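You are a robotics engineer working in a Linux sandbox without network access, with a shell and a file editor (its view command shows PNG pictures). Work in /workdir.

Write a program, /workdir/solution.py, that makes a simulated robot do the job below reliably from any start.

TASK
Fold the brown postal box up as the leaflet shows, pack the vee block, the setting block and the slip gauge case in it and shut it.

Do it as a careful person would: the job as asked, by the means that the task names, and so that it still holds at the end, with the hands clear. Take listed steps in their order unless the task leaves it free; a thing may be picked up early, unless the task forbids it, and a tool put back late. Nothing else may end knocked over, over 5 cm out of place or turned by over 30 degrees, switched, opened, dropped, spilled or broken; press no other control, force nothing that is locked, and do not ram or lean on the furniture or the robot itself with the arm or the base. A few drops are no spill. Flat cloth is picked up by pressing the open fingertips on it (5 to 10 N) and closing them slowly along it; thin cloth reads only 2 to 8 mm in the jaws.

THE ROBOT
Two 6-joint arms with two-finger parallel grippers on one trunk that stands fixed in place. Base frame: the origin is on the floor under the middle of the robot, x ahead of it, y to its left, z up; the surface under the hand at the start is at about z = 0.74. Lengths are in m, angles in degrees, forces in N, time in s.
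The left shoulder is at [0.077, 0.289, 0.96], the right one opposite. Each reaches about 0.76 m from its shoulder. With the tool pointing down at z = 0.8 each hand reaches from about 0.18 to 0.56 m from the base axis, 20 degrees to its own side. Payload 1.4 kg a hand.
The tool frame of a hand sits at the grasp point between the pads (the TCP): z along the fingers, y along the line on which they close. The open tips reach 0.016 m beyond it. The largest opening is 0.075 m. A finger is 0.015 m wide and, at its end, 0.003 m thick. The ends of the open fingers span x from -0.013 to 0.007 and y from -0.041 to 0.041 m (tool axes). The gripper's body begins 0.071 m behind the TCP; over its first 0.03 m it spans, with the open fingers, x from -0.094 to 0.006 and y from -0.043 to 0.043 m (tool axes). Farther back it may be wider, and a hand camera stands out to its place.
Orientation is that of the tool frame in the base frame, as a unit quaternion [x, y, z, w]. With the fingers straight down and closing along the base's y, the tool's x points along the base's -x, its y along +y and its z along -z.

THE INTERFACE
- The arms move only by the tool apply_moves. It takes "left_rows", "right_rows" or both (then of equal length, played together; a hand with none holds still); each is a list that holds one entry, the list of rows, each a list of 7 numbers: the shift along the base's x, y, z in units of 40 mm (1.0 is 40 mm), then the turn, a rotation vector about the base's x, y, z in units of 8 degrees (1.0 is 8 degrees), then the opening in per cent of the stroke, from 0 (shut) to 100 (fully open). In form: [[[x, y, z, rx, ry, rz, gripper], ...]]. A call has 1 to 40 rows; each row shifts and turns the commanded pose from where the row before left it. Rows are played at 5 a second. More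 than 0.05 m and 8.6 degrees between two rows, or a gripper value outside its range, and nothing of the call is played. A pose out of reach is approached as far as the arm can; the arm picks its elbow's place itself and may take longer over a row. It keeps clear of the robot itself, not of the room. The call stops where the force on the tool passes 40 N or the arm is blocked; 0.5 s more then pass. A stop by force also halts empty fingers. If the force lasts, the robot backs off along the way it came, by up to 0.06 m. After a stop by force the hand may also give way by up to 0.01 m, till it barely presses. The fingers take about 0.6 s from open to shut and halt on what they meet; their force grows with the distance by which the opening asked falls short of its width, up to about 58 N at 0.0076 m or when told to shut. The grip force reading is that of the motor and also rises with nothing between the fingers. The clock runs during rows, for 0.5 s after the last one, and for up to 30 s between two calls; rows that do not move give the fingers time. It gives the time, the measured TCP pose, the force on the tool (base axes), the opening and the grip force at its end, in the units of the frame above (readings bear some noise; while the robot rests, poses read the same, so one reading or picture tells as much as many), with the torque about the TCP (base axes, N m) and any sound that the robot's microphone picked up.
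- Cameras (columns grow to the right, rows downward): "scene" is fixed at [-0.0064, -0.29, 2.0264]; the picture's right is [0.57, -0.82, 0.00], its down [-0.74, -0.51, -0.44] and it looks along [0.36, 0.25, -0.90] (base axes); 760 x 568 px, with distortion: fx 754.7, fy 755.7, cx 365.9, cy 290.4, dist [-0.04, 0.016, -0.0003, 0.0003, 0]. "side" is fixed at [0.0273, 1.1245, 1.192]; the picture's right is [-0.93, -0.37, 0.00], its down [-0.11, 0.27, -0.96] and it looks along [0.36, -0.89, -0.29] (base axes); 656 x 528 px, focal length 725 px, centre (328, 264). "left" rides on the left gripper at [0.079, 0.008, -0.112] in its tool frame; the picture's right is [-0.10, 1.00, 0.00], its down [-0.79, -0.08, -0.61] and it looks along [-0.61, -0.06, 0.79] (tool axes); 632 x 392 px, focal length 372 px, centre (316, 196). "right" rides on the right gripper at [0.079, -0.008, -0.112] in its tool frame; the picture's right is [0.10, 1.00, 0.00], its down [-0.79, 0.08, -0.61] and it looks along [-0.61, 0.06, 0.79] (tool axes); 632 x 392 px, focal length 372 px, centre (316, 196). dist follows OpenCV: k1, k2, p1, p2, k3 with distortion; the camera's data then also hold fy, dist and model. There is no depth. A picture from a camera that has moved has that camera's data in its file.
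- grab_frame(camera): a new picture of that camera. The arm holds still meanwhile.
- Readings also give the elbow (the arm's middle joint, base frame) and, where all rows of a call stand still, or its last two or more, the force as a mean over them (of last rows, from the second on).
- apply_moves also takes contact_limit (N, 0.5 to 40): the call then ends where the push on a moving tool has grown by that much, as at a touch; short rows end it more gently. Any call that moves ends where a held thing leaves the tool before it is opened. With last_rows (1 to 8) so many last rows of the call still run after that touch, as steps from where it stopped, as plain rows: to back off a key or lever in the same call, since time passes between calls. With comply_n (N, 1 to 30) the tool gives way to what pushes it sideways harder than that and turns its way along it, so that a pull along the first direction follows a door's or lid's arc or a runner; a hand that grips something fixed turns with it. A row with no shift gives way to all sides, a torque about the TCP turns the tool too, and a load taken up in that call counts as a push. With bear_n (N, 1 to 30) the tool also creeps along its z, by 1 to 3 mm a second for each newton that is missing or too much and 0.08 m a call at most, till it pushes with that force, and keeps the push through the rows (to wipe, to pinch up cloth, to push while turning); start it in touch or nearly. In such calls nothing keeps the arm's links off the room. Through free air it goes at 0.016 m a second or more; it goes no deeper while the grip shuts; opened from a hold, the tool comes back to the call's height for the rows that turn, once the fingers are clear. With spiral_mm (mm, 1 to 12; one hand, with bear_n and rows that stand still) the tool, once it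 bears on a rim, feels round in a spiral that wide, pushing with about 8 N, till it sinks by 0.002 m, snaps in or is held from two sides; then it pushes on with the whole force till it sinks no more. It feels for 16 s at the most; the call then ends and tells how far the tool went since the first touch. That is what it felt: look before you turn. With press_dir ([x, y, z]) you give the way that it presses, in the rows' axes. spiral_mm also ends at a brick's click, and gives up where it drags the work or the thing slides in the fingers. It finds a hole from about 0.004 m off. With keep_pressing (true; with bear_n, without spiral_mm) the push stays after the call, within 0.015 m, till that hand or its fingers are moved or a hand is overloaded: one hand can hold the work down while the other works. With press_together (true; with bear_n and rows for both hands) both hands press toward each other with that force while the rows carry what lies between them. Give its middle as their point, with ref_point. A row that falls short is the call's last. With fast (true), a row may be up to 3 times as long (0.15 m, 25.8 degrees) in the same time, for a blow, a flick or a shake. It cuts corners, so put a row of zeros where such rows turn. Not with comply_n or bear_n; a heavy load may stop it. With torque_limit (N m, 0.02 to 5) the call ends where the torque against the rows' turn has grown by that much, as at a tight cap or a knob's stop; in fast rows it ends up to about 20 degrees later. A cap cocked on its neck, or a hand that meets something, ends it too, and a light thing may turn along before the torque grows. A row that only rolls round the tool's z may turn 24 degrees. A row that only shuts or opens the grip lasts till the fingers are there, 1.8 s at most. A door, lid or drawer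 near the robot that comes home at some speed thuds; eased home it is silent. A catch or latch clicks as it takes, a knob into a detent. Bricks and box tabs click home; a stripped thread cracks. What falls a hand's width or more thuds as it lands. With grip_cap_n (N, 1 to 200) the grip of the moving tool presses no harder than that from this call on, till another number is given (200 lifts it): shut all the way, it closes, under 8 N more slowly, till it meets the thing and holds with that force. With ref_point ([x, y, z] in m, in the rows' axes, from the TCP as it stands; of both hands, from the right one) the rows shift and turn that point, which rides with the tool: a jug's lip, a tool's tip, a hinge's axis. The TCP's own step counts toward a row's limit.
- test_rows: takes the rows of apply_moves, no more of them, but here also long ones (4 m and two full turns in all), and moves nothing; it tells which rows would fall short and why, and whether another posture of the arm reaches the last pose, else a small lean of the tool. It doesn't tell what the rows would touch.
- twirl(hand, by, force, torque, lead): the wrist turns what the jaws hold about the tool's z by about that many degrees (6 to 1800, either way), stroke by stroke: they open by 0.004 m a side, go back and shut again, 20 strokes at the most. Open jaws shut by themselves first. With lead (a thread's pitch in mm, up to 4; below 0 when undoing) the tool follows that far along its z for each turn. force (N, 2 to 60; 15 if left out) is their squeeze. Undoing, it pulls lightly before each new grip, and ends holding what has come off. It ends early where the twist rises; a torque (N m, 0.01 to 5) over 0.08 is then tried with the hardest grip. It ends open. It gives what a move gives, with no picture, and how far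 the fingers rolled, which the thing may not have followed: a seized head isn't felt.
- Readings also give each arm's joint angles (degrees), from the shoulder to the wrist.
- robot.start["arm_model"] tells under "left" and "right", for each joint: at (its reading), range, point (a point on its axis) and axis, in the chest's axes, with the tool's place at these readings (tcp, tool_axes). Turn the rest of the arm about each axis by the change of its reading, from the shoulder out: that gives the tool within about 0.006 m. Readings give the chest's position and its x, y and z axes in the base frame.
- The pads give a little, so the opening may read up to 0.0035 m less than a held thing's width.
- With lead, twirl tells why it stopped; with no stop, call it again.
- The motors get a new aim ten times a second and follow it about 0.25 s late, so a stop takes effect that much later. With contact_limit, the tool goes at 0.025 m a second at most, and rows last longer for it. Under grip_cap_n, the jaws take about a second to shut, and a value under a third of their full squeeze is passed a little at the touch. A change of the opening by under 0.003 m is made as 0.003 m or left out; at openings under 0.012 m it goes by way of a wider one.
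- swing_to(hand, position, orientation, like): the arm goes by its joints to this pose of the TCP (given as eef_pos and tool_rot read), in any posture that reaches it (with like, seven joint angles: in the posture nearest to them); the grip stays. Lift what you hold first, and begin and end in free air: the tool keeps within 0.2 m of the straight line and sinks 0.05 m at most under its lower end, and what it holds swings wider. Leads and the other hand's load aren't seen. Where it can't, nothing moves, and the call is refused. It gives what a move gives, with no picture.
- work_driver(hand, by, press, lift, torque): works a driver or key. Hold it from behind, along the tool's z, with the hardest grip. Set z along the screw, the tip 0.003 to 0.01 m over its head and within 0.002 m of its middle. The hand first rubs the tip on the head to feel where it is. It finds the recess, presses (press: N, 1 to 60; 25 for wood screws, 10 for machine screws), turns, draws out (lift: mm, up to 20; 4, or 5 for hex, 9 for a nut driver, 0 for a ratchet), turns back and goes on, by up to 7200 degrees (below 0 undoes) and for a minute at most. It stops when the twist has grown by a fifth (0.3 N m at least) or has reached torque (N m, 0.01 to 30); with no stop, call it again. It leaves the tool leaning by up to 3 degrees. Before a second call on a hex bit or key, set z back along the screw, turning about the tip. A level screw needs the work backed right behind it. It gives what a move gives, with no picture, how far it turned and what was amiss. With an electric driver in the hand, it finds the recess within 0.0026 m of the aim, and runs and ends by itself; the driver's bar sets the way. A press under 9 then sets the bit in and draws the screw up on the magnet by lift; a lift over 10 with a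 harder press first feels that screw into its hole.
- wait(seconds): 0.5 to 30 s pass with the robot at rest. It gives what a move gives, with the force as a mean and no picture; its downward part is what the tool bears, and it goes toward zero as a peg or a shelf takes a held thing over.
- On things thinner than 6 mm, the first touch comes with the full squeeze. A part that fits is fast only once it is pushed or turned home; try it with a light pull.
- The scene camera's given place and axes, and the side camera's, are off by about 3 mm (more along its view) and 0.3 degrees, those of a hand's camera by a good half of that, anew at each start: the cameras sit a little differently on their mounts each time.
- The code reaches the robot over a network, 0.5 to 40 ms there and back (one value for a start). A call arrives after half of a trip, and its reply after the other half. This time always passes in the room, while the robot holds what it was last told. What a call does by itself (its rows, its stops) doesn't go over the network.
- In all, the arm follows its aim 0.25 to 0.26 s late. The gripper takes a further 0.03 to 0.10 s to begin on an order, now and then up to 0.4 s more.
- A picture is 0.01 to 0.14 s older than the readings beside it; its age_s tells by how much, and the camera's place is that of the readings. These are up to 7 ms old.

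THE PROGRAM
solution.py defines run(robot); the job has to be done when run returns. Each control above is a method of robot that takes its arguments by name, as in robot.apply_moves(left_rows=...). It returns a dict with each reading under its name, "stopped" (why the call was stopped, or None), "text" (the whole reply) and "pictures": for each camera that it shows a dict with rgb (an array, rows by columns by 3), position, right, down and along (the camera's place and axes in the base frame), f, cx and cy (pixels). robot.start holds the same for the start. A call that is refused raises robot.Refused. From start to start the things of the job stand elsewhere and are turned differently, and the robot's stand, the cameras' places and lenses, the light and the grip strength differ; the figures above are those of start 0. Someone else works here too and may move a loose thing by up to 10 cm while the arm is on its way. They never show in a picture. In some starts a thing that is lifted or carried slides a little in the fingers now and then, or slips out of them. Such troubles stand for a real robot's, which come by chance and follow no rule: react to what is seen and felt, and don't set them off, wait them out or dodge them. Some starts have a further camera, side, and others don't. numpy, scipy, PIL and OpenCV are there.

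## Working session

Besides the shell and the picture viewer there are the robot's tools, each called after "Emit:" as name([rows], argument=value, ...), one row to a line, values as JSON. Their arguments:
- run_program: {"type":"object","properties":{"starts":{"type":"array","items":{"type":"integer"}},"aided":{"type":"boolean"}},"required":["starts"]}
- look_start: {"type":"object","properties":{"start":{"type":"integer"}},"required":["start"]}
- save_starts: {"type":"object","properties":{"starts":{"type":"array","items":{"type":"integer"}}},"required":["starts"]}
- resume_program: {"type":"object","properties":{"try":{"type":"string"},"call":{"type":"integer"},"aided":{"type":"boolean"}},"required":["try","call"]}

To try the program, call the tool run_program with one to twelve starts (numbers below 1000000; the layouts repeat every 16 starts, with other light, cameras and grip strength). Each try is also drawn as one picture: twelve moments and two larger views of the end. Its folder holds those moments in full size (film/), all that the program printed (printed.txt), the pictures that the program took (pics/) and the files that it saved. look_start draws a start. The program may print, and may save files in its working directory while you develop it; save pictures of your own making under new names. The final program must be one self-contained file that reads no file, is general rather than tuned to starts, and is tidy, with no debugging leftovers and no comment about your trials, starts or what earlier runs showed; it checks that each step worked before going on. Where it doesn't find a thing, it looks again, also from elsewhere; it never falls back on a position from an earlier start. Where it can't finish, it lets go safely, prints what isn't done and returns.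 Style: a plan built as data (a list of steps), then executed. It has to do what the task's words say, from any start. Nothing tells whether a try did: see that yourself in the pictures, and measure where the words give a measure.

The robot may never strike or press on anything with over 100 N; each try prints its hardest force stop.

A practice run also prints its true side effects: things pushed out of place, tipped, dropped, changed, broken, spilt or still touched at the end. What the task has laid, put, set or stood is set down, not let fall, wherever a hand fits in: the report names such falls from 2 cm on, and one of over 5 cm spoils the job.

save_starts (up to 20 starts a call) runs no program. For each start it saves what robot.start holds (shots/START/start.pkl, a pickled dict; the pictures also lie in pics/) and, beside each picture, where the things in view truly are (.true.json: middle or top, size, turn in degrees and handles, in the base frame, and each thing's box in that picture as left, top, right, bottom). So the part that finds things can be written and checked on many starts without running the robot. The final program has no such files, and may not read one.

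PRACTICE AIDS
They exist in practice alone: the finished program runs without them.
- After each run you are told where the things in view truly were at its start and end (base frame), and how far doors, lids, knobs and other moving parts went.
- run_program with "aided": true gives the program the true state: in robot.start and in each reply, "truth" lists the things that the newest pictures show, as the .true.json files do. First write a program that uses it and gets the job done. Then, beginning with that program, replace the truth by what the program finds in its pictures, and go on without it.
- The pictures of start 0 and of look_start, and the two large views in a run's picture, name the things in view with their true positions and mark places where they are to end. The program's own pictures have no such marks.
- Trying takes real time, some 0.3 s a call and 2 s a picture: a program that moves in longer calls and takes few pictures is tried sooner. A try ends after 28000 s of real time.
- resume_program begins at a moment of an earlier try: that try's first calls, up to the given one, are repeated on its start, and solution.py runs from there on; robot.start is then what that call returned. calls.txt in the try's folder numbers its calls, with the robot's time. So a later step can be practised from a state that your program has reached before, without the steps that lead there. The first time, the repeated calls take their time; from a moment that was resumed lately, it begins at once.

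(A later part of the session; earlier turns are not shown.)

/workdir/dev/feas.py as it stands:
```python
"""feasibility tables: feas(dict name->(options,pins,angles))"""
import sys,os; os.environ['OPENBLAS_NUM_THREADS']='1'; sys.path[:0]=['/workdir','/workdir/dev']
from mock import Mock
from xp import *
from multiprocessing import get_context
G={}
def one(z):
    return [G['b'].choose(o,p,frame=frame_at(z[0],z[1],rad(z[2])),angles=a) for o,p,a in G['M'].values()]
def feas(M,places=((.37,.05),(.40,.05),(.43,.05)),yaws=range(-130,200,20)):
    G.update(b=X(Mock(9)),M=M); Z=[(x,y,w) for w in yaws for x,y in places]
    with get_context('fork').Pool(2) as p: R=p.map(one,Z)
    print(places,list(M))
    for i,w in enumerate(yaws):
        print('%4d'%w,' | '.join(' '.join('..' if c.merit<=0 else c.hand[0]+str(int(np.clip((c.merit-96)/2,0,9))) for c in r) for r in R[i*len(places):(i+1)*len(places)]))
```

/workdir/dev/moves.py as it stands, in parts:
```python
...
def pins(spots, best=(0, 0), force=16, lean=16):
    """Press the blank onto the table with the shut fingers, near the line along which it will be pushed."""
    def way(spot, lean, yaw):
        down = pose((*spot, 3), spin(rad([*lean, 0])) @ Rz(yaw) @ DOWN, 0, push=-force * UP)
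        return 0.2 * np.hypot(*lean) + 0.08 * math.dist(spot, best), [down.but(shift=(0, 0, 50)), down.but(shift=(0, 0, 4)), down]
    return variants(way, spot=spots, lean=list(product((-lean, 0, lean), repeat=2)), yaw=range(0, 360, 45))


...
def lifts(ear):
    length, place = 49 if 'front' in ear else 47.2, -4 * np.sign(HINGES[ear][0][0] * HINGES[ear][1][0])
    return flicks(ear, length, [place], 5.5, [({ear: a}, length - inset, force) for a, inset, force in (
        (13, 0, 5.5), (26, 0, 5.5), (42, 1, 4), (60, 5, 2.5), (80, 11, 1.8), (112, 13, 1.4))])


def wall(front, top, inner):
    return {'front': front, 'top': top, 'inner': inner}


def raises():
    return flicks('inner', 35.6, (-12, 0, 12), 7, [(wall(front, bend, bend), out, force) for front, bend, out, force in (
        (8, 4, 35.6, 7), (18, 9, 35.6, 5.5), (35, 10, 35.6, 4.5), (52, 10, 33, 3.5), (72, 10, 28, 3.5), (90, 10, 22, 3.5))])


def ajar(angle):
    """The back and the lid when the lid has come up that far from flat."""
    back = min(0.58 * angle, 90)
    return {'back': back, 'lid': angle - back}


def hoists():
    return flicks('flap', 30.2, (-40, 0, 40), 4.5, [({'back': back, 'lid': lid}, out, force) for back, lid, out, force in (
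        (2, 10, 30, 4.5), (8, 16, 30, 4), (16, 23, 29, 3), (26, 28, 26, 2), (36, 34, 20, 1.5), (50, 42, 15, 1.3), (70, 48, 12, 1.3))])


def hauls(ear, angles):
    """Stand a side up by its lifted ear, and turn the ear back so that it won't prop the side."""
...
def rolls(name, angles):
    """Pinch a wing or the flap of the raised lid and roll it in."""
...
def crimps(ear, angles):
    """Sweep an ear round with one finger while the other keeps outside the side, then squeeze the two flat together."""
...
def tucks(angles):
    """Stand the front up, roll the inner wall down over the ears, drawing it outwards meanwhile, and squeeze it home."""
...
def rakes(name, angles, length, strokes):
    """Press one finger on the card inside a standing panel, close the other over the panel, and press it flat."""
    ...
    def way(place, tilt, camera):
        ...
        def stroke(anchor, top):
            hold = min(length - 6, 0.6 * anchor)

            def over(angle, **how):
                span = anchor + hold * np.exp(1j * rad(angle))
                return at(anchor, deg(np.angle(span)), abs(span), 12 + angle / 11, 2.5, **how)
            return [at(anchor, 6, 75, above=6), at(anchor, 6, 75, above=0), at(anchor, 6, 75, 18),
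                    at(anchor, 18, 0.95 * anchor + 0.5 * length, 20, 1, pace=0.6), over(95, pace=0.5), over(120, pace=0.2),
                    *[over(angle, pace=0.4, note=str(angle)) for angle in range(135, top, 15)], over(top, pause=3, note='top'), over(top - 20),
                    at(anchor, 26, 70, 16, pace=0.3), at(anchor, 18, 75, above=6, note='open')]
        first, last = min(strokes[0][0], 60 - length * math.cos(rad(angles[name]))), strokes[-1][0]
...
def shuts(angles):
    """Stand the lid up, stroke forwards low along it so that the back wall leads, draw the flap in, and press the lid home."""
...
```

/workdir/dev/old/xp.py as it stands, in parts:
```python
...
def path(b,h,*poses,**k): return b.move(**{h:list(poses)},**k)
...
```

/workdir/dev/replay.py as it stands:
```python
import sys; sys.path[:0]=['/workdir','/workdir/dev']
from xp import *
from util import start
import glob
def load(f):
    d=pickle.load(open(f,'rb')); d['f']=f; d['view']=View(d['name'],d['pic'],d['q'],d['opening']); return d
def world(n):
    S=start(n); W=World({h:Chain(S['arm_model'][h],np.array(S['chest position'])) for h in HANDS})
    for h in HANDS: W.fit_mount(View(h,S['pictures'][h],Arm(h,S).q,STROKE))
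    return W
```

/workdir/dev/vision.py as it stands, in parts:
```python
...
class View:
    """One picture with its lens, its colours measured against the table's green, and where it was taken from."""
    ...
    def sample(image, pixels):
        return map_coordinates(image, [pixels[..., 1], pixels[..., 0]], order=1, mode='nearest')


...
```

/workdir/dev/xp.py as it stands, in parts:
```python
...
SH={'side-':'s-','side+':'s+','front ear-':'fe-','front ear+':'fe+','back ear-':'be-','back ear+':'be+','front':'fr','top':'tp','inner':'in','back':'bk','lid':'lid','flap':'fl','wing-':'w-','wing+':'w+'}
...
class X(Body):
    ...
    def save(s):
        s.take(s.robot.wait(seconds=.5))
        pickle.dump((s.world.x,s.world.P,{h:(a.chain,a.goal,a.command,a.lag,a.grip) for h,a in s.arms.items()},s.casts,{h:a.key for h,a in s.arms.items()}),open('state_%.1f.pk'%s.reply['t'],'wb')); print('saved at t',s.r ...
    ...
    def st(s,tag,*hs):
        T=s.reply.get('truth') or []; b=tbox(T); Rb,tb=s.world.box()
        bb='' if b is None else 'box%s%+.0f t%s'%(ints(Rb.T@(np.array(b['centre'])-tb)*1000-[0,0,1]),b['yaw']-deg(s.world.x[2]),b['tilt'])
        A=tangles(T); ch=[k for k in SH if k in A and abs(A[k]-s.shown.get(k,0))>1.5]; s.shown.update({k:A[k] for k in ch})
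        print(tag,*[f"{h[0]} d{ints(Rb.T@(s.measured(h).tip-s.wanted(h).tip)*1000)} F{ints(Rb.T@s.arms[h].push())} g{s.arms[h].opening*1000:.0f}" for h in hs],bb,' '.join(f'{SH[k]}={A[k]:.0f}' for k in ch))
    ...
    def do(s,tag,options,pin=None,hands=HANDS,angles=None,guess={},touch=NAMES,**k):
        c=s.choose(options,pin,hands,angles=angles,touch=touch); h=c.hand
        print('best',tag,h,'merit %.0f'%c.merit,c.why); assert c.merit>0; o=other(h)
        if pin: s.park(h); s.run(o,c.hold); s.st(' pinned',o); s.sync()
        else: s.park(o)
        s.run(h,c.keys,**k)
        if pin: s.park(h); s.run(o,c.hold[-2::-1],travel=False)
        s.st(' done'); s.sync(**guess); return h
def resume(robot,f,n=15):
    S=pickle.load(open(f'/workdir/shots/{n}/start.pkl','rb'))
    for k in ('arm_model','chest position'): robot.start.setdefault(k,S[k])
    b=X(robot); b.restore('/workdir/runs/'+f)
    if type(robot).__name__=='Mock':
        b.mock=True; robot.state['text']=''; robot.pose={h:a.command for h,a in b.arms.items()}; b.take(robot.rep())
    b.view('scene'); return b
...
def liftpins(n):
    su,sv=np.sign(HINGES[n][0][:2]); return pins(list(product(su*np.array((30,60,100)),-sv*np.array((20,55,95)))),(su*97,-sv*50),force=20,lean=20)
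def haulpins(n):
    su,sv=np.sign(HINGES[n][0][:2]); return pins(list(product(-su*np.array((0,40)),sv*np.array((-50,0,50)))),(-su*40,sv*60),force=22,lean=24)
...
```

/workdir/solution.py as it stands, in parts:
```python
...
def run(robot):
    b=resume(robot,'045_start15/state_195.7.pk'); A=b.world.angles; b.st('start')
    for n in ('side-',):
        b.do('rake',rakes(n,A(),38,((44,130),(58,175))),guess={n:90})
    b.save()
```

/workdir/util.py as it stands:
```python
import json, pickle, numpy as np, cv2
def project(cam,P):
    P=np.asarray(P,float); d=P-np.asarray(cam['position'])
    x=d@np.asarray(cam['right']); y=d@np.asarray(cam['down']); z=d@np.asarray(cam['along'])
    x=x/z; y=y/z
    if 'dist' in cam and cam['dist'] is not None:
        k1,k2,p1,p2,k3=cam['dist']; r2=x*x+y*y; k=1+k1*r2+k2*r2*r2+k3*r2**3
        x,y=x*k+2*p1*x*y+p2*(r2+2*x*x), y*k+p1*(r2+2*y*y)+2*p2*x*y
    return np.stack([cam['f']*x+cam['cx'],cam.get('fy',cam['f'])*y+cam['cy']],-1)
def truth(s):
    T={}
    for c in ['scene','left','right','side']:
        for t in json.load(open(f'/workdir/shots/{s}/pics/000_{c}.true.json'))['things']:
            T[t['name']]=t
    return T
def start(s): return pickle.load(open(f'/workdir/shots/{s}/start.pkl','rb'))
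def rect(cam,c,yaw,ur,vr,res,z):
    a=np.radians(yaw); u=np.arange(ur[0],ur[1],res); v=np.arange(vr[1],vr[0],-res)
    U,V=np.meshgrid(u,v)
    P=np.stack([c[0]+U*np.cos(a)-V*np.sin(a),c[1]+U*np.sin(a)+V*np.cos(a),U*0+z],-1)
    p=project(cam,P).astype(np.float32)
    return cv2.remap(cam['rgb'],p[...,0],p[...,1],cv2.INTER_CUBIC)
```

Emit:
resume_program(try="045_start15", call=106, aided=true)

```text
start 15: the program ran to its end; ended at 228 s after 14 calls; force stops 0; side effects: none; picture: runs/068_start15/film.png
truly, at the start (base frame, m): brown postal box middle [0.428, 0.008, 0.741], turned -45.0 degrees; vee block middle [0.608, -0.138, 0.752], turned -61.0 degrees; brown postal box inside top [0.429, 0.009, 0.743], turned -45.0 degrees; setting block middle [0.703, -0.279, 0.75], turned 60.0 degrees; slip gauge case middle [0.664, -0.053, 0.751], turned 60.0 degrees; brown postal box left side middle [0.357, 0.08, 0.741], turned to 0.0 degrees (shut 90.0, open 0.0); brown postal box left front ear middle [0.292, 0.015, 0.741], turned to 0.0 degrees (shut 90.0, open 0.0); brown postal box inner wall middle [0.332, -0.087, 0.741], turned to -0.0 degrees (shut 90.0, open 0.0); brown postal box right front ear middle [0.434, -0.128, 0.741], turned to 0.0 degrees (shut 90.0, open 0.0); brown postal box left back ear middle [0.422, 0.143, 0.741], turned to 0.0 degrees (shut 90.0, open 0.0); brown postal box wall top middle [0.348, -0.071, 0.741], turned to -0.0 degrees (shut 90.0, open 0.0); brown postal box front wall middle [0.364, -0.056, 0.741], turned to -0.0 degrees (shut 90.0, open 0.0); brown postal box back wall middle [0.493, 0.072, 0.741], turned to -0.0 degrees (shut 90.0, open 0.0); brown postal box right side middle [0.499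, -0.063, 0.741], turned to 0.0 degrees (shut 90.0, open 0.0); brown postal box left lid wing middle [0.491, 0.199, 0.741], turned to 0.0 degrees (shut 90.0, open 0.0); brown postal box lid middle [0.554, 0.132, 0.741], turned to -0.0 degrees (shut 90.0, open 0.0)
truly, at the end (base frame, m): brown postal box middle [0.395, 0.051, 0.742], turned -49.0 degrees; vee block middle [0.608, -0.138, 0.752], turned -61.0 degrees; brown postal box inside top [0.396, 0.052, 0.743], turned -49.0 degrees; setting block middle [0.703, -0.279, 0.75], turned 60.0 degrees; slip gauge case middle [0.664, -0.053, 0.751], turned 60.0 degrees; brown postal box left side middle [0.34, 0.114, 0.761], turned to 83.7 degrees (shut 90.0, open 0.0); brown postal box left front ear middle [0.267, 0.059, 0.759], turned to -18.6 degrees (shut 90.0, open 0.0); brown postal box left back ear middle [0.405, 0.175, 0.76], turned to -7.3 degrees (shut 90.0, open 0.0); brown postal box front wall middle [0.327, -0.009, 0.742], turned to 0.1 degrees (shut 90.0, open 0.0); brown postal box back wall middle [0.463, 0.111, 0.742], turned to -0.0 degrees (shut 90.0, open 0.0); brown postal box wall top middle [0.31, -0.024, 0.742], turned to 0.4 degrees (shut 90.0, open 0.0); brown postal box right side middle [0.449, -0.011, 0.761], turned to 88.7 degrees (shut 90.0, open 0.0); brown postal box inner wall middle [0.293, -0.039, 0.742], turned to -0.0 degrees (shut 90.0, open 0.0); brown postal box right front ear middle [0.39, -0.078, 0.76], turned to -30.2 degrees (shut 90.0, open 0.0); brown postal box right back ear middle [0.522, 0.036, 0.76], turned to -37.6 degrees (shut 90.0, open 0.0); brown postal box left lid wing middle [0.469, 0.237, 0.742], turned to 0.1 degrees (shut 90.0, open 0.0)
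truly, parts that move: brown postal box left side turns from 90 (shut) to 0 (open) degrees: 0 at the start, 0 to 150.1 on the way, 83.7 at the end; brown postal box left front ear turns from 90 (shut) to 0 (open) degrees: 0 at the start, -41.7 to 0 on the way, -18.6 at the end; brown postal box inner wall turns from 90 (shut) to 0 (open) degrees: -0 at the start, -0 to -0 on the way, -0 at the end; brown postal box right front ear turns from 90 (shut) to 0 (open) degrees: 0 at the start, -30.2 to 0 on the way, -30.2 at the end; brown postal box left back ear turns from 90 (shut) to 0 (open) degrees: 0 at the start, -45.6 to 0 on the way, -7.3 at the end; brown postal box wall top turns from 90 (shut) to 0 (open) degrees: -0 at the start, -0 to 0.5 on the way, 0.4 at the end; brown postal box front wall turns from 90 (shut) to 0 (open) degrees: -0 at the start, -0 to 0.1 on the way, 0.1 at the end; brown postal box back wall turns from 90 (shut) to 0 (open) degrees: -0 at the start, -0 to -0 on the way, -0 at the end
start box(0,0,1)+0 t0 s-=53 s+=89 fe+=-30 be-=-7 be+=-38
best rake right merit 112 box
 top r d(-1,-3,-5) F(2,-0,-22) g32 box(1,1,0)-0 t0 s-=126
 open r d(-0,-1,2) F(-0,-0,-1) g74 box(4,0,1)+1 t0 s-=65
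 135 r d(-0,-4,-6) F(2,-1,-22) g41 box(5,-0,0)+1 t0 s-=124
 150 r d(-1,-6,-5) F(3,-2,-24) g34 box(5,-0,0)+1 t0 s-=139 fe-=-10 be-=-12
 165 r d(-7,-8,-3) F(3,-2,-26) g29 box(5,-0,0)+1 t0 s-=146 fe-=-27 be-=-30
 top r d(-14,-11,-8) F(4,-1,-26) g26 box(5,-0,0)+1 t0 s-=150 fe-=-42 be-=-46
 open r d(-3,-2,-1) F(1,-1,1) g75 box(13,2,1)+1 t0 s-=84 fe-=-19 be-=-7
 done box(13,2,1)+1 t0 
saved at t 228.1
```

```bash
cd /workdir; sed -i 's/abs(span), 12 + angle \/ 11, 2.5, \*\*how)/abs(span), 12 + angle \/ 11, min(angle \/ 8 - 10, 9), **how)/' dev/moves.py; sed -i "s/(58,175)))/(58,175))),pins([(u,v) for u in (30,50,65) for v in (-50,0,50)],best=(40,0),lean=24)/" solution.py; cat solution.py; python3 dev/mock.py 15
```

```text
import sys; sys.path[:0]=['/workdir/dev','/workdir']
from xp import *
def run(robot):
    b=resume(robot,'045_start15/state_195.7.pk'); A=b.world.angles; b.st('start')
    for n in ('side-',):
        b.do('rake',rakes(n,A(),38,((44,130),(58,175))),pins([(u,v) for u in (30,50,65) for v in (-50,0,50)],best=(40,0),lean=24),guess={n:90})
    b.save()
best rake left merit -13 joints 1 pin -13
                ~~~~~~~~~~~~~~~~~~~~~~~~~~~~~~~~~~~~~~~~~~~~~^^^
  File "/workdir/solution.py", line 6, in run
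    b.do('rake',rakes(n,A(),38,((44,130),(58,175))),pins([(u,v) for u in (30,50,65) for v in (-50,0,50)],best=(40,0),lean=24),guess={n:90})
    ~~~~^^^^^^^^^^^^^^^^^^^^^^^^^^^^^^^^^^^^^^^^^^^^^^^^^^^^^^^^^^^^^^^^^^^^^^^^^^^^^^^^^^^^^^^^^^^^^^^^^^^^^^^^^^^^^^^^^^^^^^^^^^^^^^^^^^^
  File "/workdir/dev/xp.py", line 84, in do
    print('best',tag,h,'merit %.0f'%c.merit,c.why); assert c.merit>0; o=other(h)
                                                           ^^^^^^^^^
AssertionError
```

```bash
cd /workdir; sed -i 's/min(angle \/ 8 - 10, 9), \*\*how)/angle \/ 25 - 2, **how)/; s/hold = min(length - 6, 0.6 \* anchor)/hold = min(length - 4, 0.6 * anchor)/; s/at(anchor, 26, 70, 16, pace=0.3)/at(anchor, 26, 70, 16, pace=0.3, pause=2)/' dev/moves.py; cat > solution.py <<'E'
import sys; sys.path[:0]=['/workdir/dev','/workdir']
from xp import *
def run(robot):
    b=resume(robot,'045_start15/state_195.7.pk'); A=b.world.angles; b.st('start')
    for n in ('side-',):
      for z in ((44,145),(58,175)):
        b.do('rake',rakes(n,A(),38,(z,)),guess={n:76})
    b.save()
E
python3 dev/mock.py 15
```

```text
best rake right merit 112 joints
best rake right merit 112 box
mock ok 35.5 16
```

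Emit:
resume_program(try="045_start15", call=106, aided=true)

```text
start 15: the program ran to its end; ended at 238 s after 22 calls; force stops 0; side effects: none; picture: runs/069_start15/film.png
truly, at the start (base frame, m): brown postal box middle [0.428, 0.008, 0.741], turned -45.0 degrees; vee block middle [0.608, -0.138, 0.752], turned -61.0 degrees; brown postal box inside top [0.429, 0.009, 0.743], turned -45.0 degrees; setting block middle [0.703, -0.279, 0.75], turned 60.0 degrees; slip gauge case middle [0.664, -0.053, 0.751], turned 60.0 degrees; brown postal box left side middle [0.357, 0.08, 0.741], turned to 0.0 degrees (shut 90.0, open 0.0); brown postal box left front ear middle [0.292, 0.015, 0.741], turned to 0.0 degrees (shut 90.0, open 0.0); brown postal box inner wall middle [0.332, -0.087, 0.741], turned to -0.0 degrees (shut 90.0, open 0.0); brown postal box right front ear middle [0.434, -0.128, 0.741], turned to 0.0 degrees (shut 90.0, open 0.0); brown postal box left back ear middle [0.422, 0.143, 0.741], turned to 0.0 degrees (shut 90.0, open 0.0); brown postal box wall top middle [0.348, -0.071, 0.741], turned to -0.0 degrees (shut 90.0, open 0.0); brown postal box front wall middle [0.364, -0.056, 0.741], turned to -0.0 degrees (shut 90.0, open 0.0); brown postal box back wall middle [0.493, 0.072, 0.741], turned to -0.0 degrees (shut 90.0, open 0.0); brown postal box right side middle [0.499, -0.063, 0.741], turned to 0.0 degrees (shut 90.0, open 0.0); brown postal box left lid wing middle [0.491, 0.199, 0.741], turned to 0.0 degrees (shut 90.0, open 0.0); brown postal box lid middle [0.554, 0.132, 0.741], turned to -0.0 degrees (shut 90.0, open 0.0)
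truly, at the end (base frame, m): brown postal box middle [0.391, 0.052, 0.742], turned -49.0 degrees; vee block middle [0.608, -0.138, 0.752], turned -61.0 degrees; brown postal box inside top [0.392, 0.053, 0.743], turned -49.0 degrees; setting block middle [0.703, -0.279, 0.75], turned 60.0 degrees; slip gauge case middle [0.664, -0.053, 0.751], turned 60.0 degrees; brown postal box left side middle [0.337, 0.114, 0.761], turned to 88.9 degrees (shut 90.0, open 0.0); brown postal box left front ear middle [0.262, 0.067, 0.76], turned to -34.2 degrees (shut 90.0, open 0.0); brown postal box left back ear middle [0.403, 0.175, 0.76], turned to -9.8 degrees (shut 90.0, open 0.0); brown postal box front wall middle [0.322, -0.007, 0.742], turned to 0.1 degrees (shut 90.0, open 0.0); brown postal box back wall middle [0.46, 0.111, 0.742], turned to 0.0 degrees (shut 90.0, open 0.0); brown postal box wall top middle [0.305, -0.022, 0.742], turned to 0.4 degrees (shut 90.0, open 0.0); brown postal box right side middle [0.444, -0.01, 0.761], turned to 88.7 degrees (shut 90.0, open 0.0); brown postal box inner wall middle [0.288, -0.036, 0.742], turned to -0.0 degrees (shut 90.0, open 0.0); brown postal box right front ear middle [0.384, -0.077, 0.76], turned to -30.1 degrees (shut 90.0, open 0.0); brown postal box right back ear middle [0.517, 0.035, 0.76], turned to -37.6 degrees (shut 90.0, open 0.0); brown postal box left lid wing middle [0.467, 0.237, 0.742], turned to 0.1 degrees (shut 90.0, open 0.0)
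truly, parts that move: brown postal box left side turns from 90 (shut) to 0 (open) degrees: 0 at the start, 0 to 157.3 on the way, 88.9 at the end; brown postal box left front ear turns from 90 (shut) to 0 (open) degrees: 0 at the start, -54.8 to 0 on the way, -34.2 at the end; brown postal box inner wall turns from 90 (shut) to 0 (open) degrees: -0 at the start, -0 to -0 on the way, -0 at the end; brown postal box right front ear turns from 90 (shut) to 0 (open) degrees: 0 at the start, -30.2 to 0 on the way, -30.1 at the end; brown postal box left back ear turns from 90 (shut) to 0 (open) degrees: 0 at the start, -57.2 to 0 on the way, -9.8 at the end; brown postal box wall top turns from 90 (shut) to 0 (open) degrees: -0 at the start, -0 to 0.5 on the way, 0.4 at the end; brown postal box front wall turns from 90 (shut) to 0 (open) degrees: -0 at the start, -0 to 0.1 on the way, 0.1 at the end; brown postal box back wall turns from 90 (shut) to 0 (open) degrees: -0 at the start, -0 to 0.1 on the way, 0 at the end
start box(0,0,1)+0 t0 s-=53 s+=89 fe+=-30 be-=-7 be+=-38
best rake right merit 112 joints
 135 r d(-3,-1,-5) F(3,-1,-22) g30 box(1,1,0)-0 t0 s-=126
 top r d(-3,-4,-6) F(5,-2,-23) g26 box(1,1,0)-0 t0 s-=134
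 open r d(-0,-1,1) F(0,-0,-0) g75 box(6,-0,1)+1 t0 s-=70
 done box(6,-0,1)+1 t0 
best rake right merit 112 box
 135 r d(-2,-2,-5) F(3,-0,-22) g40 box(1,0,0)+0 t0 s-=129
 150 r d(-3,-4,-4) F(5,-2,-24) g33 box(1,0,0)+0 t0 s-=142 fe-=-14 be-=-17
 165 r d(-3,-8,-2) F(5,-1,-27) g28 box(2,0,0)+0 t0 s-=151 fe-=-33 be-=-36
 top r d(-3,-11,-4) F(5,-1,-28) g26 box(2,0,0)+0 t0 s-=157 fe-=-55 be-=-57
 open r d(-1,-3,-2) F(0,-0,1) g75 box(4,0,1)+0 t0 s-=89 fe-=-34 be-=-10
 done box(4,0,1)+0 t0 
saved at t 237.8
```

```bash
cd /workdir
for r in 046 047 050 051 052 053 054 055; do echo "# $r"; tail -n +4 runs/${r}_start15/solution.py | cut -c1-260; done; grep -v "^ [a-z0-9]\{1,3\} " runs/053_start15/printed.txt | cut -c1-110; grep -v "^ led" runs/055_start15/printed.txt | head -24 | cut -c1-110
```

```text
# 046
    b=resume(robot,'045_start15/state_314.2.pk'); A=b.world.angles; b.st('start')
    P=pins(list(product((-20,0,20),(15,30,45))),best=(0,15),force=20,lean=22)
    b.do('raise',raises(),P,guess=wall(49,5,0)); b.save()
    b.do('tuck',tucks(A()),P,angles=wall(90,180),looks=('d',)); b.look('scene'); b.save()
# 047
    b=resume(robot,'046_start15/state_349.2.pk'); A=b.world.angles; b.st('start')
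    P=pins(list(product((-20,0,20),(15,30,45))),best=(0,15),force=14,lean=22)
    b.do('tuck',tucks(A()),P,angles=wall(90,180),looks=('e',)); b.look('scene'); b.save()
# 050
    b=resume(robot,'049_start15/state_385.7.pk'); A=b.world.angles; b.st('start')
    P=pins(list(product((-20,0,20),(15,30,45))),best=(0,15),force=20,lean=22)
    b.do('tuck',tucks(A()),P,angles=wall(90,180)); b.look('scene'); b.save(); print(tangles(b.reply['truth']))
# 051
    b=resume(robot,'049_start15/state_385.7.pk'); A=b.world.angles; b.st('start')
    P=pins(list(product((-20,0,20),(15,30,45))),best=(0,15),force=20,lean=22)
    b.do('tuck',tucks(A()),P,angles=wall(90,180)); b.look('scene'); b.save(); print(tangles(b.reply['truth']))
# 052
    b=resume(robot,'051_start15/state_426.2.pk'); A=b.world.angles; b.st('start')
    b.do('press',presses((0,-68,42),25))
    slide(b,.39,.05,0)
    P=pins(list(product((-30,0,30),(-35,-10))),best=(0,-10),force=14,lean=22)
    b.do('hoist',hoists(),P,guess=ajar(47)); b.save()
    for n in ('wing-','wing+','flap'):
        b.do('roll',rolls(n,A()),P if n!='flap' else None,guess={n:70},looks=('top',),angles=ajar(0))
        b.do('squeeze',squeezes(n,A()),P,guess={n:95},looks=('top',),angles=ajar(0)); b.save()
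# 053
    b=resume(robot,'052_start15/state_487.2.pk'); A=b.world.angles; b.st('start')
    for n,su in (('back ear-',-1),('back ear+',1)):
        b.do('crimp',crimps(n,A()),pins(list(product(-su*np.array((0,25,50)),(-35,-10,15))),best=(0,0),force=12,lean=22),guess={n:89})
    b.save()
    P=pins(list(product((-30,0,30),(-35,-10))),best=(0,-10),force=14,lean=22)
    b.do('hoist',hoists(),P,guess=ajar(47)); b.save()
# 054
    b=resume(robot,'053_start15/state_574.1.pk'); A=b.world.angles; b.st('start')
    P=pins(list(product((-30,0,30),(-35,-10))),best=(0,-10),force=14,lean=22)
    for n in ('wing-','wing+','flap'):
        b.do('roll',rolls(n,A()),P if n!='flap' else None,guess={n:70},looks=('top',),angles=ajar(0)); b.save()
        b.do('squeeze',squeezes(n,A()),P,guess={n:95},looks=('top',),angles=ajar(0)); b.save()
# 055
    b=resume(robot,'053_start15/state_574.1.pk'); A=b.world.angles; b.st('start')
    P=pins(list(product((-30,0,30),(-35,-10))),best=(0,-10),force=14,lean=22)
    for n in ('wing-','wing+','flap'):
        b.do('roll',rolls(n,A()),P if n!='flap' else None,guess={n:70},looks=('top',),angles=ajar(0)); b.save()
        b.do('squeeze',squeezes(n,A()),P,guess={n:95},looks=('top',),angles=ajar(0)); b.save()
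start box(0,0,1)+0 t0 s-=89 s+=89 fe-=90 be-=70 be+=68 fr=89 tp=89 in=90 lid=4
best crimp left merit 98 joints 7 pin 5
  fit right 73 111   corr (1,1,0)
 pinned r d(-4,-2,-3) F(-0,0,-11) g0 box(1,1,0)+0 t0 
  fit left 39 87   corr (1,0,0)
 done box(-0,0,1)+0 t0 s-=91 be-=88
best crimp left merit 106 joints 14 pin 19
  fit right 63 130   corr (1,-1,-1)
 pinned r d(-7,-2,-3) F(-0,-0,-12) g0 box(1,0,0)-0 t0 
  fit left 23 67   corr (-0,0,-0)
 done box(-0,0,1)+0 t0 s+=91 be+=86
saved at t 535.6
best hoist left merit 102 joints 19 pin 18
  fit right 87 183   corr (-0,-1,-0)
 pinned r d(-8,-6,-2) F(1,1,-17) g0 box(-0,0,0)+0 t0 
  fit left 70 90   corr (0,-0,0)
 feel l d(-2,-2,0) F(0,-4,-4) g60 box(0,-0,0)+0 t0 
 done box(1,-0,0)+0 t0 be+=86 bk=27 lid=20
saved at t 574.1
start box(0,0,0)+0 t0 s-=91 s+=91 be-=88 be+=86 fr=89 tp=89 in=90 bk=27 lid=20
best roll left merit 99 joints 9 pin 16
  fit right 66 117   corr (0,0,0)
 pinned r d(-5,-5,-3) F(-0,1,-13) g0 box(0,1,0)+0 t0 
  fit left 59 136   corr (0,-0,0)
 grip l d(2,5,1) F(-1,-1,-0) g2 box(-0,-0,0)-1 t0 w-=45
 top l d(-2,7,1) F(0,-1,0) g2 box(-0,1,0)+0 t0 w-=138
 done box(-0,1,0)+0 t0 fe-=90 bk=25 lid=19
saved at t 605.8
best squeeze left merit 100 joints 3 pin 11
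  fit right 68 109   corr (1,1,0)
 pinned r d(-5,0,-3) F(-0,0,-13) g0 box(1,1,0)+0 t0 
  fit left 39 193   corr (-1,-0,-0)
 46 l d(-6,5,-5) F(1,-1,-1) g46 box(6,-14,0)-4 t0 bk=31
 120 l d(-5,3,-1) F(2,-2,-3) g29 box(6,-14,0)-4 t0 bk=33 lid=46 w-=80
 150 l d(-11,3,-7) F(2,-0,-1) g15 box(6,-14,0)-4 t0 bk=28 lid=50 w-=94
 top l d(-13,4,-8) F(2,-0,-0) g4 box(6,-14,0)-4 t0 w-=136
 open l d(-3,2,1) F(2,-1,-3) g45 box(6,-14,0)-4 t0 bk=35 lid=44 w-=76
 150 l d(-4,-2,0) F(2,0,-2) g32 box(6,-14,0)-4 t0 bk=30 lid=47 w-=81
 top l d(-4,-6,-1) F(1,2,1) g30 box(6,-14,0)-4 t0 bk=27 lid=50 w-=92
 done box(6,-13,0)-4 t0 bk=13 lid=26 w-=76
saved at t 638.4
best roll left merit 93 joints 1 pin 10
  fit right 50 113   corr (-1,1,-0)
```

```bash
cd /workdir; cat > /tmp/f1.py <<'E'
import sys; sys.path[:0]=['/workdir/dev']
from feas import *
import time
Z={n:0 for n in CREASES}
M={}
for n in ('front ear-','back ear-','front ear+','back ear+'):
    M['L'+SH[n]]=(lifts(n),liftpins(n),Z)
    M['H'+SH[n]]=(hauls(n,{**Z,n:66}),haulpins(n),{**Z,n:66})
for n in ('side-','side+'):
    A={**Z,n:70}; M['R'+SH[n]]=(rakes(n,A,38,((58,175),)),None,A)
t=time.time(); feas(M,places=((.36,.05),(.40,.05),(.44,.05),(.40,.12)),yaws=range(-130,200,15)); print(time.time()-t)
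E
python3 /tmp/f1.py
```

```text
((0.36, 0.05), (0.4, 0.05), (0.44, 0.05), (0.4, 0.12)) ['Lfe-', 'Hfe-', 'Lbe-', 'Hbe-', 'Lfe+', 'Hfe+', 'Lbe+', 'Hbe+', 'Rs-', 'Rs+']
-130 l5 l4 r0 .. .. .. r3 r0 l9 l9 | l5 l6 .. .. l5 .. r3 r1 l9 l9 | l4 l6 .. .. l6 .. r4 r0 l9 l9 | l4 l6 .. .. l5 .. r4 .. l9 l9
-115 l4 l2 l1 .. .. .. r3 r5 l9 l9 | l4 l4 .. .. l0 .. r2 r2 l9 l9 | l3 l6 .. .. l2 .. r2 r1 l9 l9 | l2 l4 l0 .. l3 .. r2 r0 l9 l9
-100 l0 l0 l4 l1 .. .. r0 r5 l9 l9 | l2 l5 l1 .. r1 .. r4 r2 l9 l9 | l2 l5 .. .. r1 .. r2 .. l8 l9 | l1 l4 l3 .. r1 .. l1 .. l9 l9
 -85 .. .. l0 l5 l0 .. r2 r4 l9 l9 | r0 .. l3 l5 r1 r0 r2 .. l9 l9 | l0 l0 l3 l0 r0 r2 .. .. l7 l9 | r0 l0 l4 l3 r1 .. l1 .. l9 l9
 -70 .. .. l0 l6 r3 r2 l1 .. l9 l9 | l0 .. l1 l4 r3 r5 l0 .. l8 l9 | r2 .. l3 l4 r3 r6 .. .. r7 l9 | r0 .. l2 l4 r3 r5 l2 .. l9 l9
 -55 .. .. l3 l6 r5 r3 l4 .. l9 r9 | r0 .. l3 l6 r5 r6 l2 .. l8 l9 | r2 .. l5 l6 r5 r6 .. .. r8 l9 | r0 .. l3 l6 r5 r6 l1 .. l9 l9
 -40 r0 .. l3 l3 r6 r6 l3 .. l9 r9 | r5 .. l3 l3 r5 r6 l2 .. r8 l9 | r6 r0 l3 l3 r5 r6 l2 .. r7 l9 | r5 .. l3 l5 r5 r6 l3 .. l9 l9
 -25 r3 .. l4 .. r6 r6 l4 .. l9 r9 | r5 .. l4 .. r6 r6 l4 .. r7 l9 | r6 r0 l4 .. r4 r6 l2 .. r6 l9 | r5 .. l4 l1 r5 r6 l3 .. l9 l9
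 -10 r2 .. l1 .. r6 r5 l6 .. l9 l9 | r5 .. l4 .. r5 .. l4 .. l7 l9 | r6 r0 l6 .. r2 .. l4 .. l2 l9 | r5 .. l4 .. r3 .. l5 .. l9 l9
   5 r2 .. l3 .. r4 .. l6 .. l9 l9 | r6 .. l5 .. r3 .. l6 .. l9 l9 | r6 .. l6 .. r2 .. l3 .. l6 l9 | r6 .. l6 .. r2 .. l5 .. l9 l9
  20 r4 .. l2 .. r4 .. l6 l4 l9 l9 | r4 .. l5 .. r2 .. l5 l3 l9 l9 | r6 .. l6 .. r2 .. l5 l0 l8 l9 | r5 .. l5 .. r0 .. l5 l0 l9 l9
  35 r4 .. l2 .. r1 .. l5 l6 l9 l9 | r4 .. l5 .. r2 .. l5 l6 l9 l9 | r4 .. l6 l0 .. .. l5 l6 l9 l9 | r4 .. l5 .. .. .. l4 l5 l9 l9
  50 r3 r0 l0 .. r0 .. l5 l4 l9 l9 | r3 r1 l5 .. .. .. l5 l6 l9 l9 | r4 r0 l6 .. .. .. l4 l6 l9 l9 | r3 .. l5 .. .. .. l4 l6 l9 l9
  65 r3 r5 .. .. l1 .. l4 l2 l9 l9 | r2 r2 l0 .. .. .. l4 l4 l9 l9 | r2 r1 l2 .. .. .. l3 l6 l9 l9 | r2 r0 l3 .. l0 .. l2 l4 l9 l9
  80 r0 r5 .. .. l4 l1 l0 l0 l9 l9 | r3 r2 r1 .. l1 .. l2 l5 l9 l9 | r1 .. r1 .. .. .. l2 l5 l9 l8 | l1 .. r1 .. l3 .. l1 l4 l9 l9
  95 r2 r4 l0 .. l0 l5 .. .. l9 l9 | r2 .. r1 r0 l3 l5 r0 .. l9 l9 | .. .. r0 r2 l3 l0 l0 l0 l9 l7 | l1 .. r1 .. l4 l3 r0 l0 l9 l9
 110 l1 .. r3 r2 l0 l6 .. .. l9 l9 | l0 .. r3 r5 l1 l4 r0 .. l9 l8 | .. .. r4 r6 l3 l4 r2 .. l9 r7 | l2 .. r3 r5 l2 l4 r0 .. l9 l9
 125 l3 .. r5 r3 l3 l6 .. .. r9 l9 | l1 .. r5 r6 l3 l6 r0 .. l9 l8 | .. .. r5 r6 l5 l6 r2 .. l9 r8 | l1 .. r5 r6 l3 l6 r0 .. l9 l9
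 140 l3 .. r6 r6 l3 l3 r0 .. r9 l9 | l2 .. r5 r6 l3 l3 r5 .. l9 r8 | l2 .. r5 r6 l3 l3 r6 r0 l9 r7 | l3 .. r5 r6 l3 l5 r5 .. l9 l9
 155 l4 .. r6 r6 l4 .. r3 .. r9 l9 | l4 .. r6 r6 l4 .. r5 .. l9 r7 | l2 .. r4 r6 l4 .. r6 r0 l9 r6 | l3 .. r5 r6 l4 l1 r5 .. l9 l9
 170 l6 .. r6 r5 l1 .. r2 .. l9 l9 | l4 .. r5 .. l4 .. r5 .. l9 l7 | l4 .. r2 .. l6 .. r6 r0 l9 l2 | l5 .. r3 .. l4 .. r5 .. l9 l9
 185 l6 .. r5 .. l3 .. r2 .. l9 l9 | l6 .. r3 .. l5 .. r6 .. l9 l9 | l3 .. r2 .. l6 .. r6 .. l9 l6 | l5 .. r2 .. l6 .. r6 .. l9 l9
233.51248216629028
```

```bash
cd /workdir; cat > /tmp/f2.py <<'E'
import sys; sys.path[:0]=['/workdir/dev']
from feas import *
import time
A={n:0 for n in CREASES}; A.update({'side-':89,'side+':89}); E=('front ear-','back ear-','front ear+','back ear+'); A.update({e:-30 for e in E})
M={}
for n in E:
    su,sv=np.sign(HINGES[n][0][:2]); M['C'+SH[n]]=(crimps(n,A),pins(list(product(-su*np.array((0,25,50)),-sv*np.array((35,10,-15)))),best=(0,0),force=12,lean=22),dict(A))
A.update({e:87 for e in E})
P=pins(list(product((-20,0,20),(15,30,45))),best=(0,15),force=20,lean=22)
M['raise']=(raises(),P,dict(A)); A.update(wall(47,3,0)); M['tuck']=(tucks(A),P,{**A,**wall(90,90,90)}); A.update(wall(90,90,90))
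P=pins(list(product((-30,0,30),(-35,-10))),best=(0,-10),force=14,lean=22)
M['hoist']=(hoists(),P,dict(A)); A.update(ajar(47))
for n in ('wing-','wing+','flap'): M['roll'+SH[n]]=(rolls(n,A),P if n!='flap' else None,{**A,**ajar(0)})
A.update({'wing-':70,'wing+':70,'flap':70,'back':10,'lid':19})
for n in ('wing-','wing+'): M['rake'+SH[n]]=(rakes(n,A,30,((42,175),)),None,{**A,**ajar(0)})
M['shut']=(shuts(A),None,{**A,**ajar(0)})
t=time.time(); feas(M,places=((.36,.05),(.40,.05),(.44,.05),(.40,.12)),yaws=range(-90,91,15)); print(time.time()-t)
E
python3 /tmp/f2.py
```

```text
((0.36, 0.05), (0.4, 0.05), (0.44, 0.05), (0.4, 0.12)) ['Cfe-', 'Cbe-', 'Cfe+', 'Cbe+', 'raise', 'tuck', 'hoist', 'rollw-', 'rollw+', 'rollfl', 'rakew-', 'rakew+', 'shut']
 -90 .. l7 .. r7 .. .. .. l2 r2 l4 .. l6 .. | .. l7 .. r5 l0 .. .. l2 r2 .. .. l2 .. | .. l5 .. r4 l0 l0 .. l2 r0 .. .. .. .. | .. l6 .. r4 r0 .. .. l2 .. .. l5 l6 ..
 -75 .. l7 .. r5 .. .. .. l2 r1 l7 .. l6 .. | .. l7 .. r4 r0 r0 .. l2 r0 l1 .. l5 .. | .. l7 .. r3 r0 r1 .. l2 r0 .. .. .. .. | .. l6 .. r3 r0 r0 .. l2 r0 l5 .. l6 ..
 -60 .. l7 .. r5 r1 .. l1 l2 r0 l8 l0 l8 .. | .. l7 .. r3 r3 r4 .. l2 r0 l8 .. l6 .. | l0 l7 .. r3 r4 r5 .. l0 .. l8 .. .. .. | .. l6 .. l2 r1 r1 .. l1 .. l7 .. l7 ..
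 -45 .. l7 .. l4 r4 r5 l2 l3 .. l8 l5 l9 l0 | l0 l7 .. r3 r5 r6 l2 l0 .. l8 .. l7 .. | l0 l7 .. .. r5 r6 l1 l0 .. l8 .. l1 .. | l0 l7 l0 l4 r5 r6 l2 l3 .. l8 l4 l8 ..
 -30 .. l7 l0 l4 r5 r6 l2 l4 .. l8 l9 l9 l7 | l0 l7 l0 l4 r5 r6 l0 l2 .. l8 l5 l9 l6 | l1 l7 .. .. r5 r6 l0 l0 .. l8 .. l9 l5 | l0 l7 l0 l4 r5 r6 l0 l2 .. l8 l7 l9 l5
 -15 .. l4 l2 l7 r5 r6 l1 l1 l0 l8 l9 l7 l8 | l0 l7 l0 l4 r5 r6 l0 l3 .. l8 l8 l9 l8 | l0 l7 .. l4 r5 r6 l0 l3 .. l8 .. l9 l8 | .. l7 l2 l5 r5 r6 l0 l4 .. l8 l9 l9 l7
   0 .. l0 l2 l3 r5 r6 l2 l0 l4 l8 l9 l4 l7 | l0 l1 l0 l4 r5 r6 l2 l2 l3 l8 l9 l8 l5 | l0 l1 r0 l4 r5 r5 l1 l1 l0 l8 l9 l9 l6 | .. l4 l2 l6 r5 r5 l2 l0 l0 l8 l9 l5 l8
  15 r2 .. r4 .. r5 r6 l4 l3 l7 l7 l3 l4 l1 | r3 r0 l3 .. r5 r6 l3 l5 l7 l8 l9 l8 l0 | r5 r0 l0 l0 r3 r5 l1 l5 l5 l8 l9 l9 l0 | r0 r0 l3 l2 r3 r5 l3 l1 l4 l8 l9 l4 l6
  30 r7 .. l5 .. r3 r6 l2 .. l9 l6 .. .. .. | r7 r0 l4 .. r3 r5 l3 l5 l9 l6 l9 l4 .. | r7 r1 l0 .. r3 r5 l2 l6 l9 l5 l9 l9 .. | r7 r0 l4 .. r3 r5 l4 l2 l6 l7 l9 l4 ..
  45 r7 .. l5 .. r0 r3 .. .. l9 l1 .. .. .. | r7 r0 l3 .. r1 r4 l0 .. l9 l5 l1 .. .. | r7 r1 l3 .. r0 r4 l2 l5 l7 r8 l9 l4 .. | r7 r0 l5 .. r0 r4 l1 .. l7 l5 l1 .. ..
  60 r7 .. l5 .. r0 r1 .. .. l7 .. .. .. .. | r7 r0 l5 .. r0 r3 .. .. l9 r4 .. .. .. | r7 r2 l3 .. r0 .. l0 l7 l7 r8 l4 l2 .. | r7 r2 l5 .. r0 .. .. .. l6 r4 l0 .. ..
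  75 r7 .. l6 .. l0 r0 .. .. l2 .. .. .. .. | r7 .. l5 .. .. .. .. .. l6 .. .. .. .. | r7 r0 l5 .. .. .. .. l5 l7 r5 l1 l1 .. | r7 r0 l5 .. .. .. .. .. l4 .. .. .. ..
  90 r7 .. l7 .. l0 l0 .. .. .. .. .. .. .. | r5 .. l7 .. l0 .. .. r2 l3 .. .. .. .. | r4 .. l5 .. .. .. .. r5 l6 .. .. l4 .. | r4 .. l6 .. l1 .. .. r0 l1 .. .. .. ..
199.32588076591492
```

```bash
cd /workdir; ls runs/04[5-9]_start15/o*.png runs/05*/o*.png | wc -l; cat > /tmp/s1.py <<'E'
import sys; sys.path[:0]=['/workdir/dev']
from replay import *
fs=['046_start15/v01','046_start15/v03','053_start15/v02','055_start15/v01','064_start15/v01','064_start15/v10']
ims=[]
for f in fs:
    d=load(f'/workdir/runs/{f}.pk'); ims.append((255*(d['pic']['rgb'][...,::-1]/255.)**.7).astype(np.uint8)); print(d['name'],ims[-1].shape)
cv2.imwrite('v/a.png',np.vstack([np.hstack([cv2.resize(i,(700,430)) for i in ims[k:k+2]]) for k in (0,2,4)]))
E
python3 /tmp/s1.py
```

```text
109
left (392, 632, 3)
left (392, 632, 3)
left (392, 632, 3)
right (392, 632, 3)
left (392, 632, 3)
left (392, 632, 3)
```

View /workdir/v/a.png

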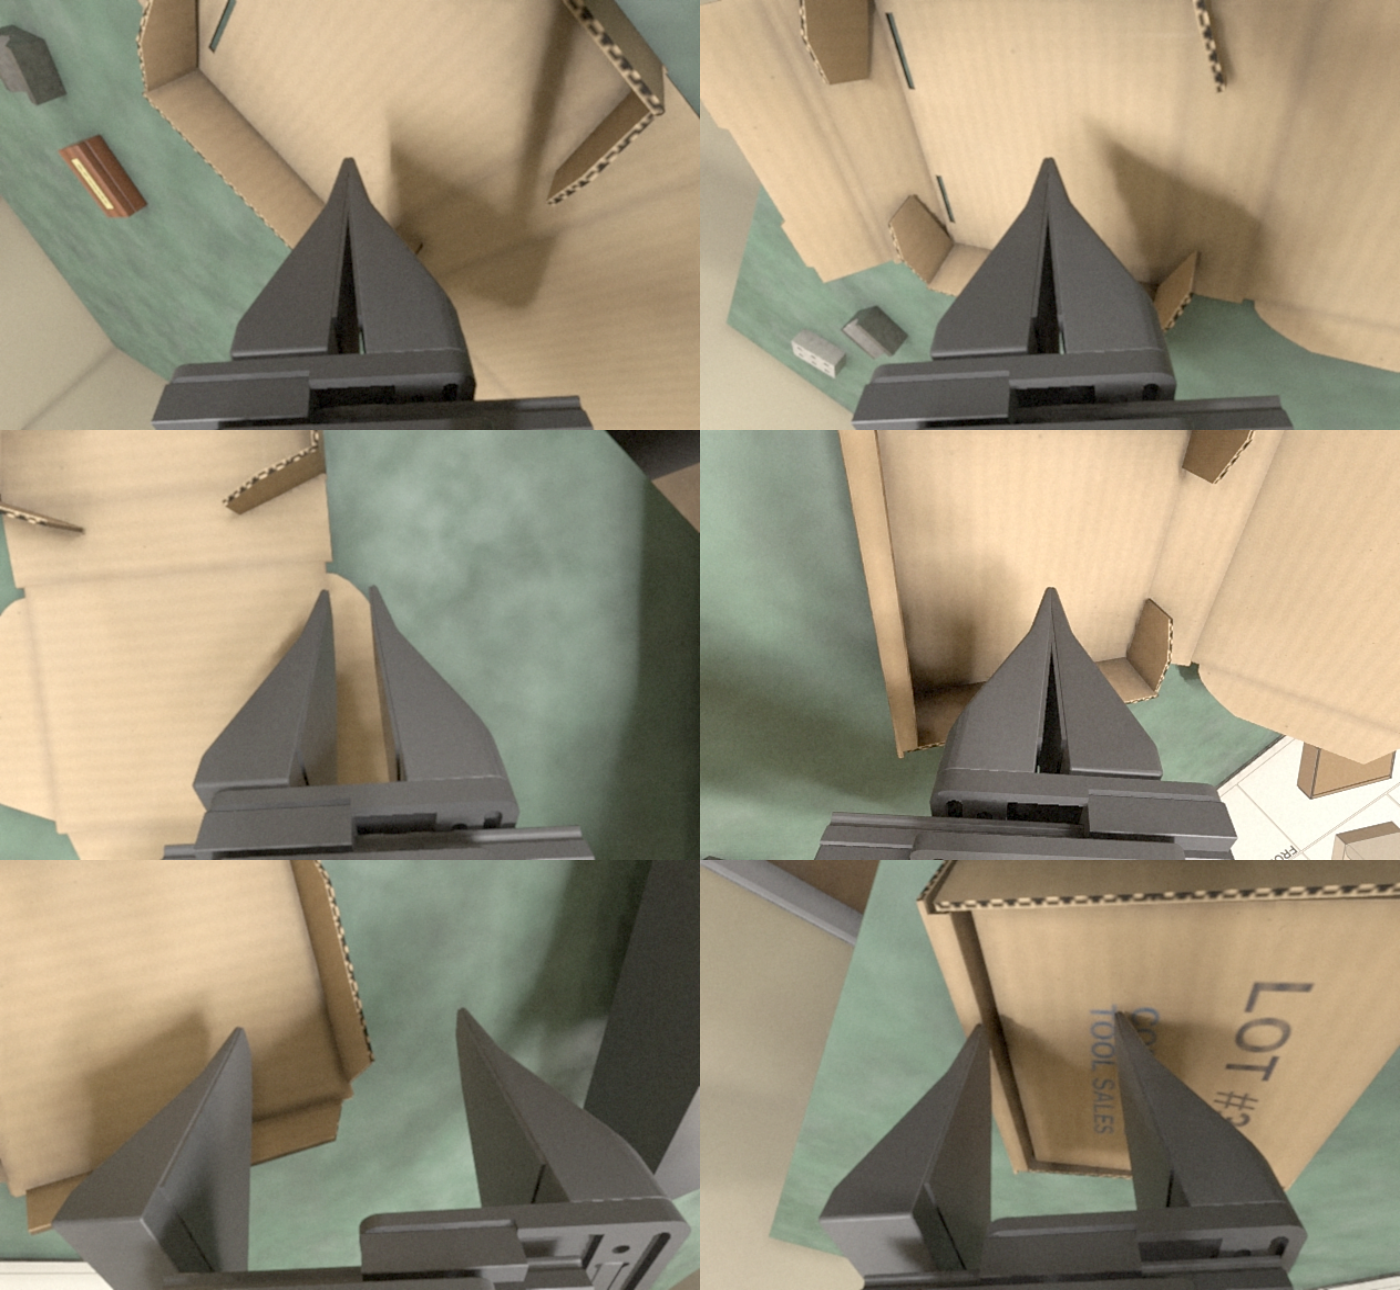

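```bash
cd /workdir; cat > /tmp/s2.py <<'E'
import sys; sys.path[:0]=['/workdir/dev','/workdir']
from replay import *
from util import truth
ims=[]
for s in range(16):
    S=start(s); v=View('scene',S['pictures']['scene']); T=truth(s)
    im=(v.rgb[...,::-1]*.6).astype(np.float32); im[...,1]+=100*v.table; im[...,2]+=100*v.card
    ims.append(cv2.resize(im.clip(0,255).astype(np.uint8),(400,300),interpolation=cv2.INTER_AREA))
    tl=np.median(v.light[v.table>.9]); o=''
    for n,off in (('vee block',0),('setting block',0),('slip gauge case',.016)):
        if n in T:
            t=T[n]; P=np.array(t['centre'])+np.array([[a,off,.011] for a in np.linspace(-.015,.015,9)])@Rz(t['yaw']).T; px=v.project(P)
            o+=' | %5.2f %5.2f %5.2f'%tuple(np.median(v.sample(l,px)) for l in (v.warm,v.yellow,v.light-tl))
    print('%2d'%s,np.round(v.t,2),v.size,'%.0f'%v.f[0],'%.2f %.2f'%tuple(v.cast),'%.0f'%np.exp(tl),o,'side' in S['pictures'])
cv2.imwrite('v/a.png',np.vstack([np.hstack(ims[i:i+4]) for i in range(0,16,4)]))
print([k for k in truth(0) if not k.startswith('brown')])
E
python3 /tmp/s2.py
```

```text
 0 [-0.  -0.3  2. ] [760 568] 755 -0.15 0.21 70  |  0.15 -0.21  1.13 |  0.21 -0.08  0.52 |  0.27 -0.01 -0.59 True
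 1 [0.7 0.1 1.7] [760 568] 634 -0.11 0.20 87  |  0.19 -0.06 -0.60 |  0.20 -0.03  0.17 |  0.49  0.04 -0.13 True
 2 [ 0.4 -0.3  1.8] [760 568] 496 -0.17 0.17 102  |  0.19 -0.07 -0.44 |  0.19 -0.11  0.57 |  0.55  0.18 -0.23 True
 3 [0.3 0.3 1.7] [760 568] 599 -0.12 0.21 94  |  0.23 -0.04 -1.09 |  0.20 -0.07  0.41 |  0.63  0.19 -0.30 True
 4 [ 0.5 -0.3  1.8] [760 568] 553 -0.15 0.20 129  |  0.20 -0.07 -0.47 |  0.15 -0.20  0.69 |  0.47  0.05  0.00 True
 5 [ 0.5 -0.   1.8] [760 568] 534 -0.13 0.19 91  |  0.20 -0.08 -0.36 |  0.19 -0.08  0.48 |  0.54  0.15 -0.17 True
 6 [ 0.3 -0.   1.9] [760 568] 594 -0.09 0.23 81  |  0.21 -0.07 -0.50 |  0.19 -0.11  0.67 |  0.61  0.12 -0.11 True
 7 [ 0.3 -0.3  1.8] [760 568] 607 -0.12 0.26 86  |  0.21 -0.08 -0.47 |  0.17 -0.12  0.71 |  0.55  0.08 -0.05 True
 8 [ 0.3 -0.2  2.1] [760 568] 717 -0.13 0.20 98  |  0.23 -0.04 -0.88 |  0.20 -0.09  0.54 |  0.59  0.13 -0.20 True
 9 [ 0.1 -0.2  2.2] [760 568] 755 -0.14 0.18 109  |  0.21 -0.07 -0.49 |  0.20 -0.09  0.53 |  0.60  0.11 -0.03 True
10 [ 0.5 -0.3  1.8] [760 568] 755 -0.16 0.20 77  |  0.22 -0.03 -0.59 |  0.17 -0.14  0.86 |  0.52  0.03 -0.03 True
11 [ 0.4 -0.2  1.7] [760 568] 614 -0.13 0.19 75  |  0.24  0.03 -0.63 |  0.20 -0.08  0.53 |  0.57  0.08 -0.08 True
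12 [ 0.1 -0.3  2. ] [760 568] 755 -0.08 0.27 83  |  0.22 -0.06 -0.16 |  0.18 -0.08  0.55 |  0.49  0.18 -0.17 True
13 [0.2 0.7 1.3] [760 568] 726 -0.17 0.20 70  |  0.19 -0.12  0.55 |  0.19 -0.07 -0.80 |  0.03  0.00 -0.15 True
14 [0.7 0.  1.8] [760 568] 552 -0.14 0.20 93  |  0.19 -0.07 -0.39 |  0.17 -0.11  0.79 |  0.49  0.06 -0.35 True
15 [ 0.6 -0.3  1.8] [760 568] 546 -0.17 0.16 106  |  0.20 -0.08 -0.45 |  0.19 -0.10  0.66 |  0.48  0.01  0.00 True
['vee block', 'setting block', 'slip gauge case']
```

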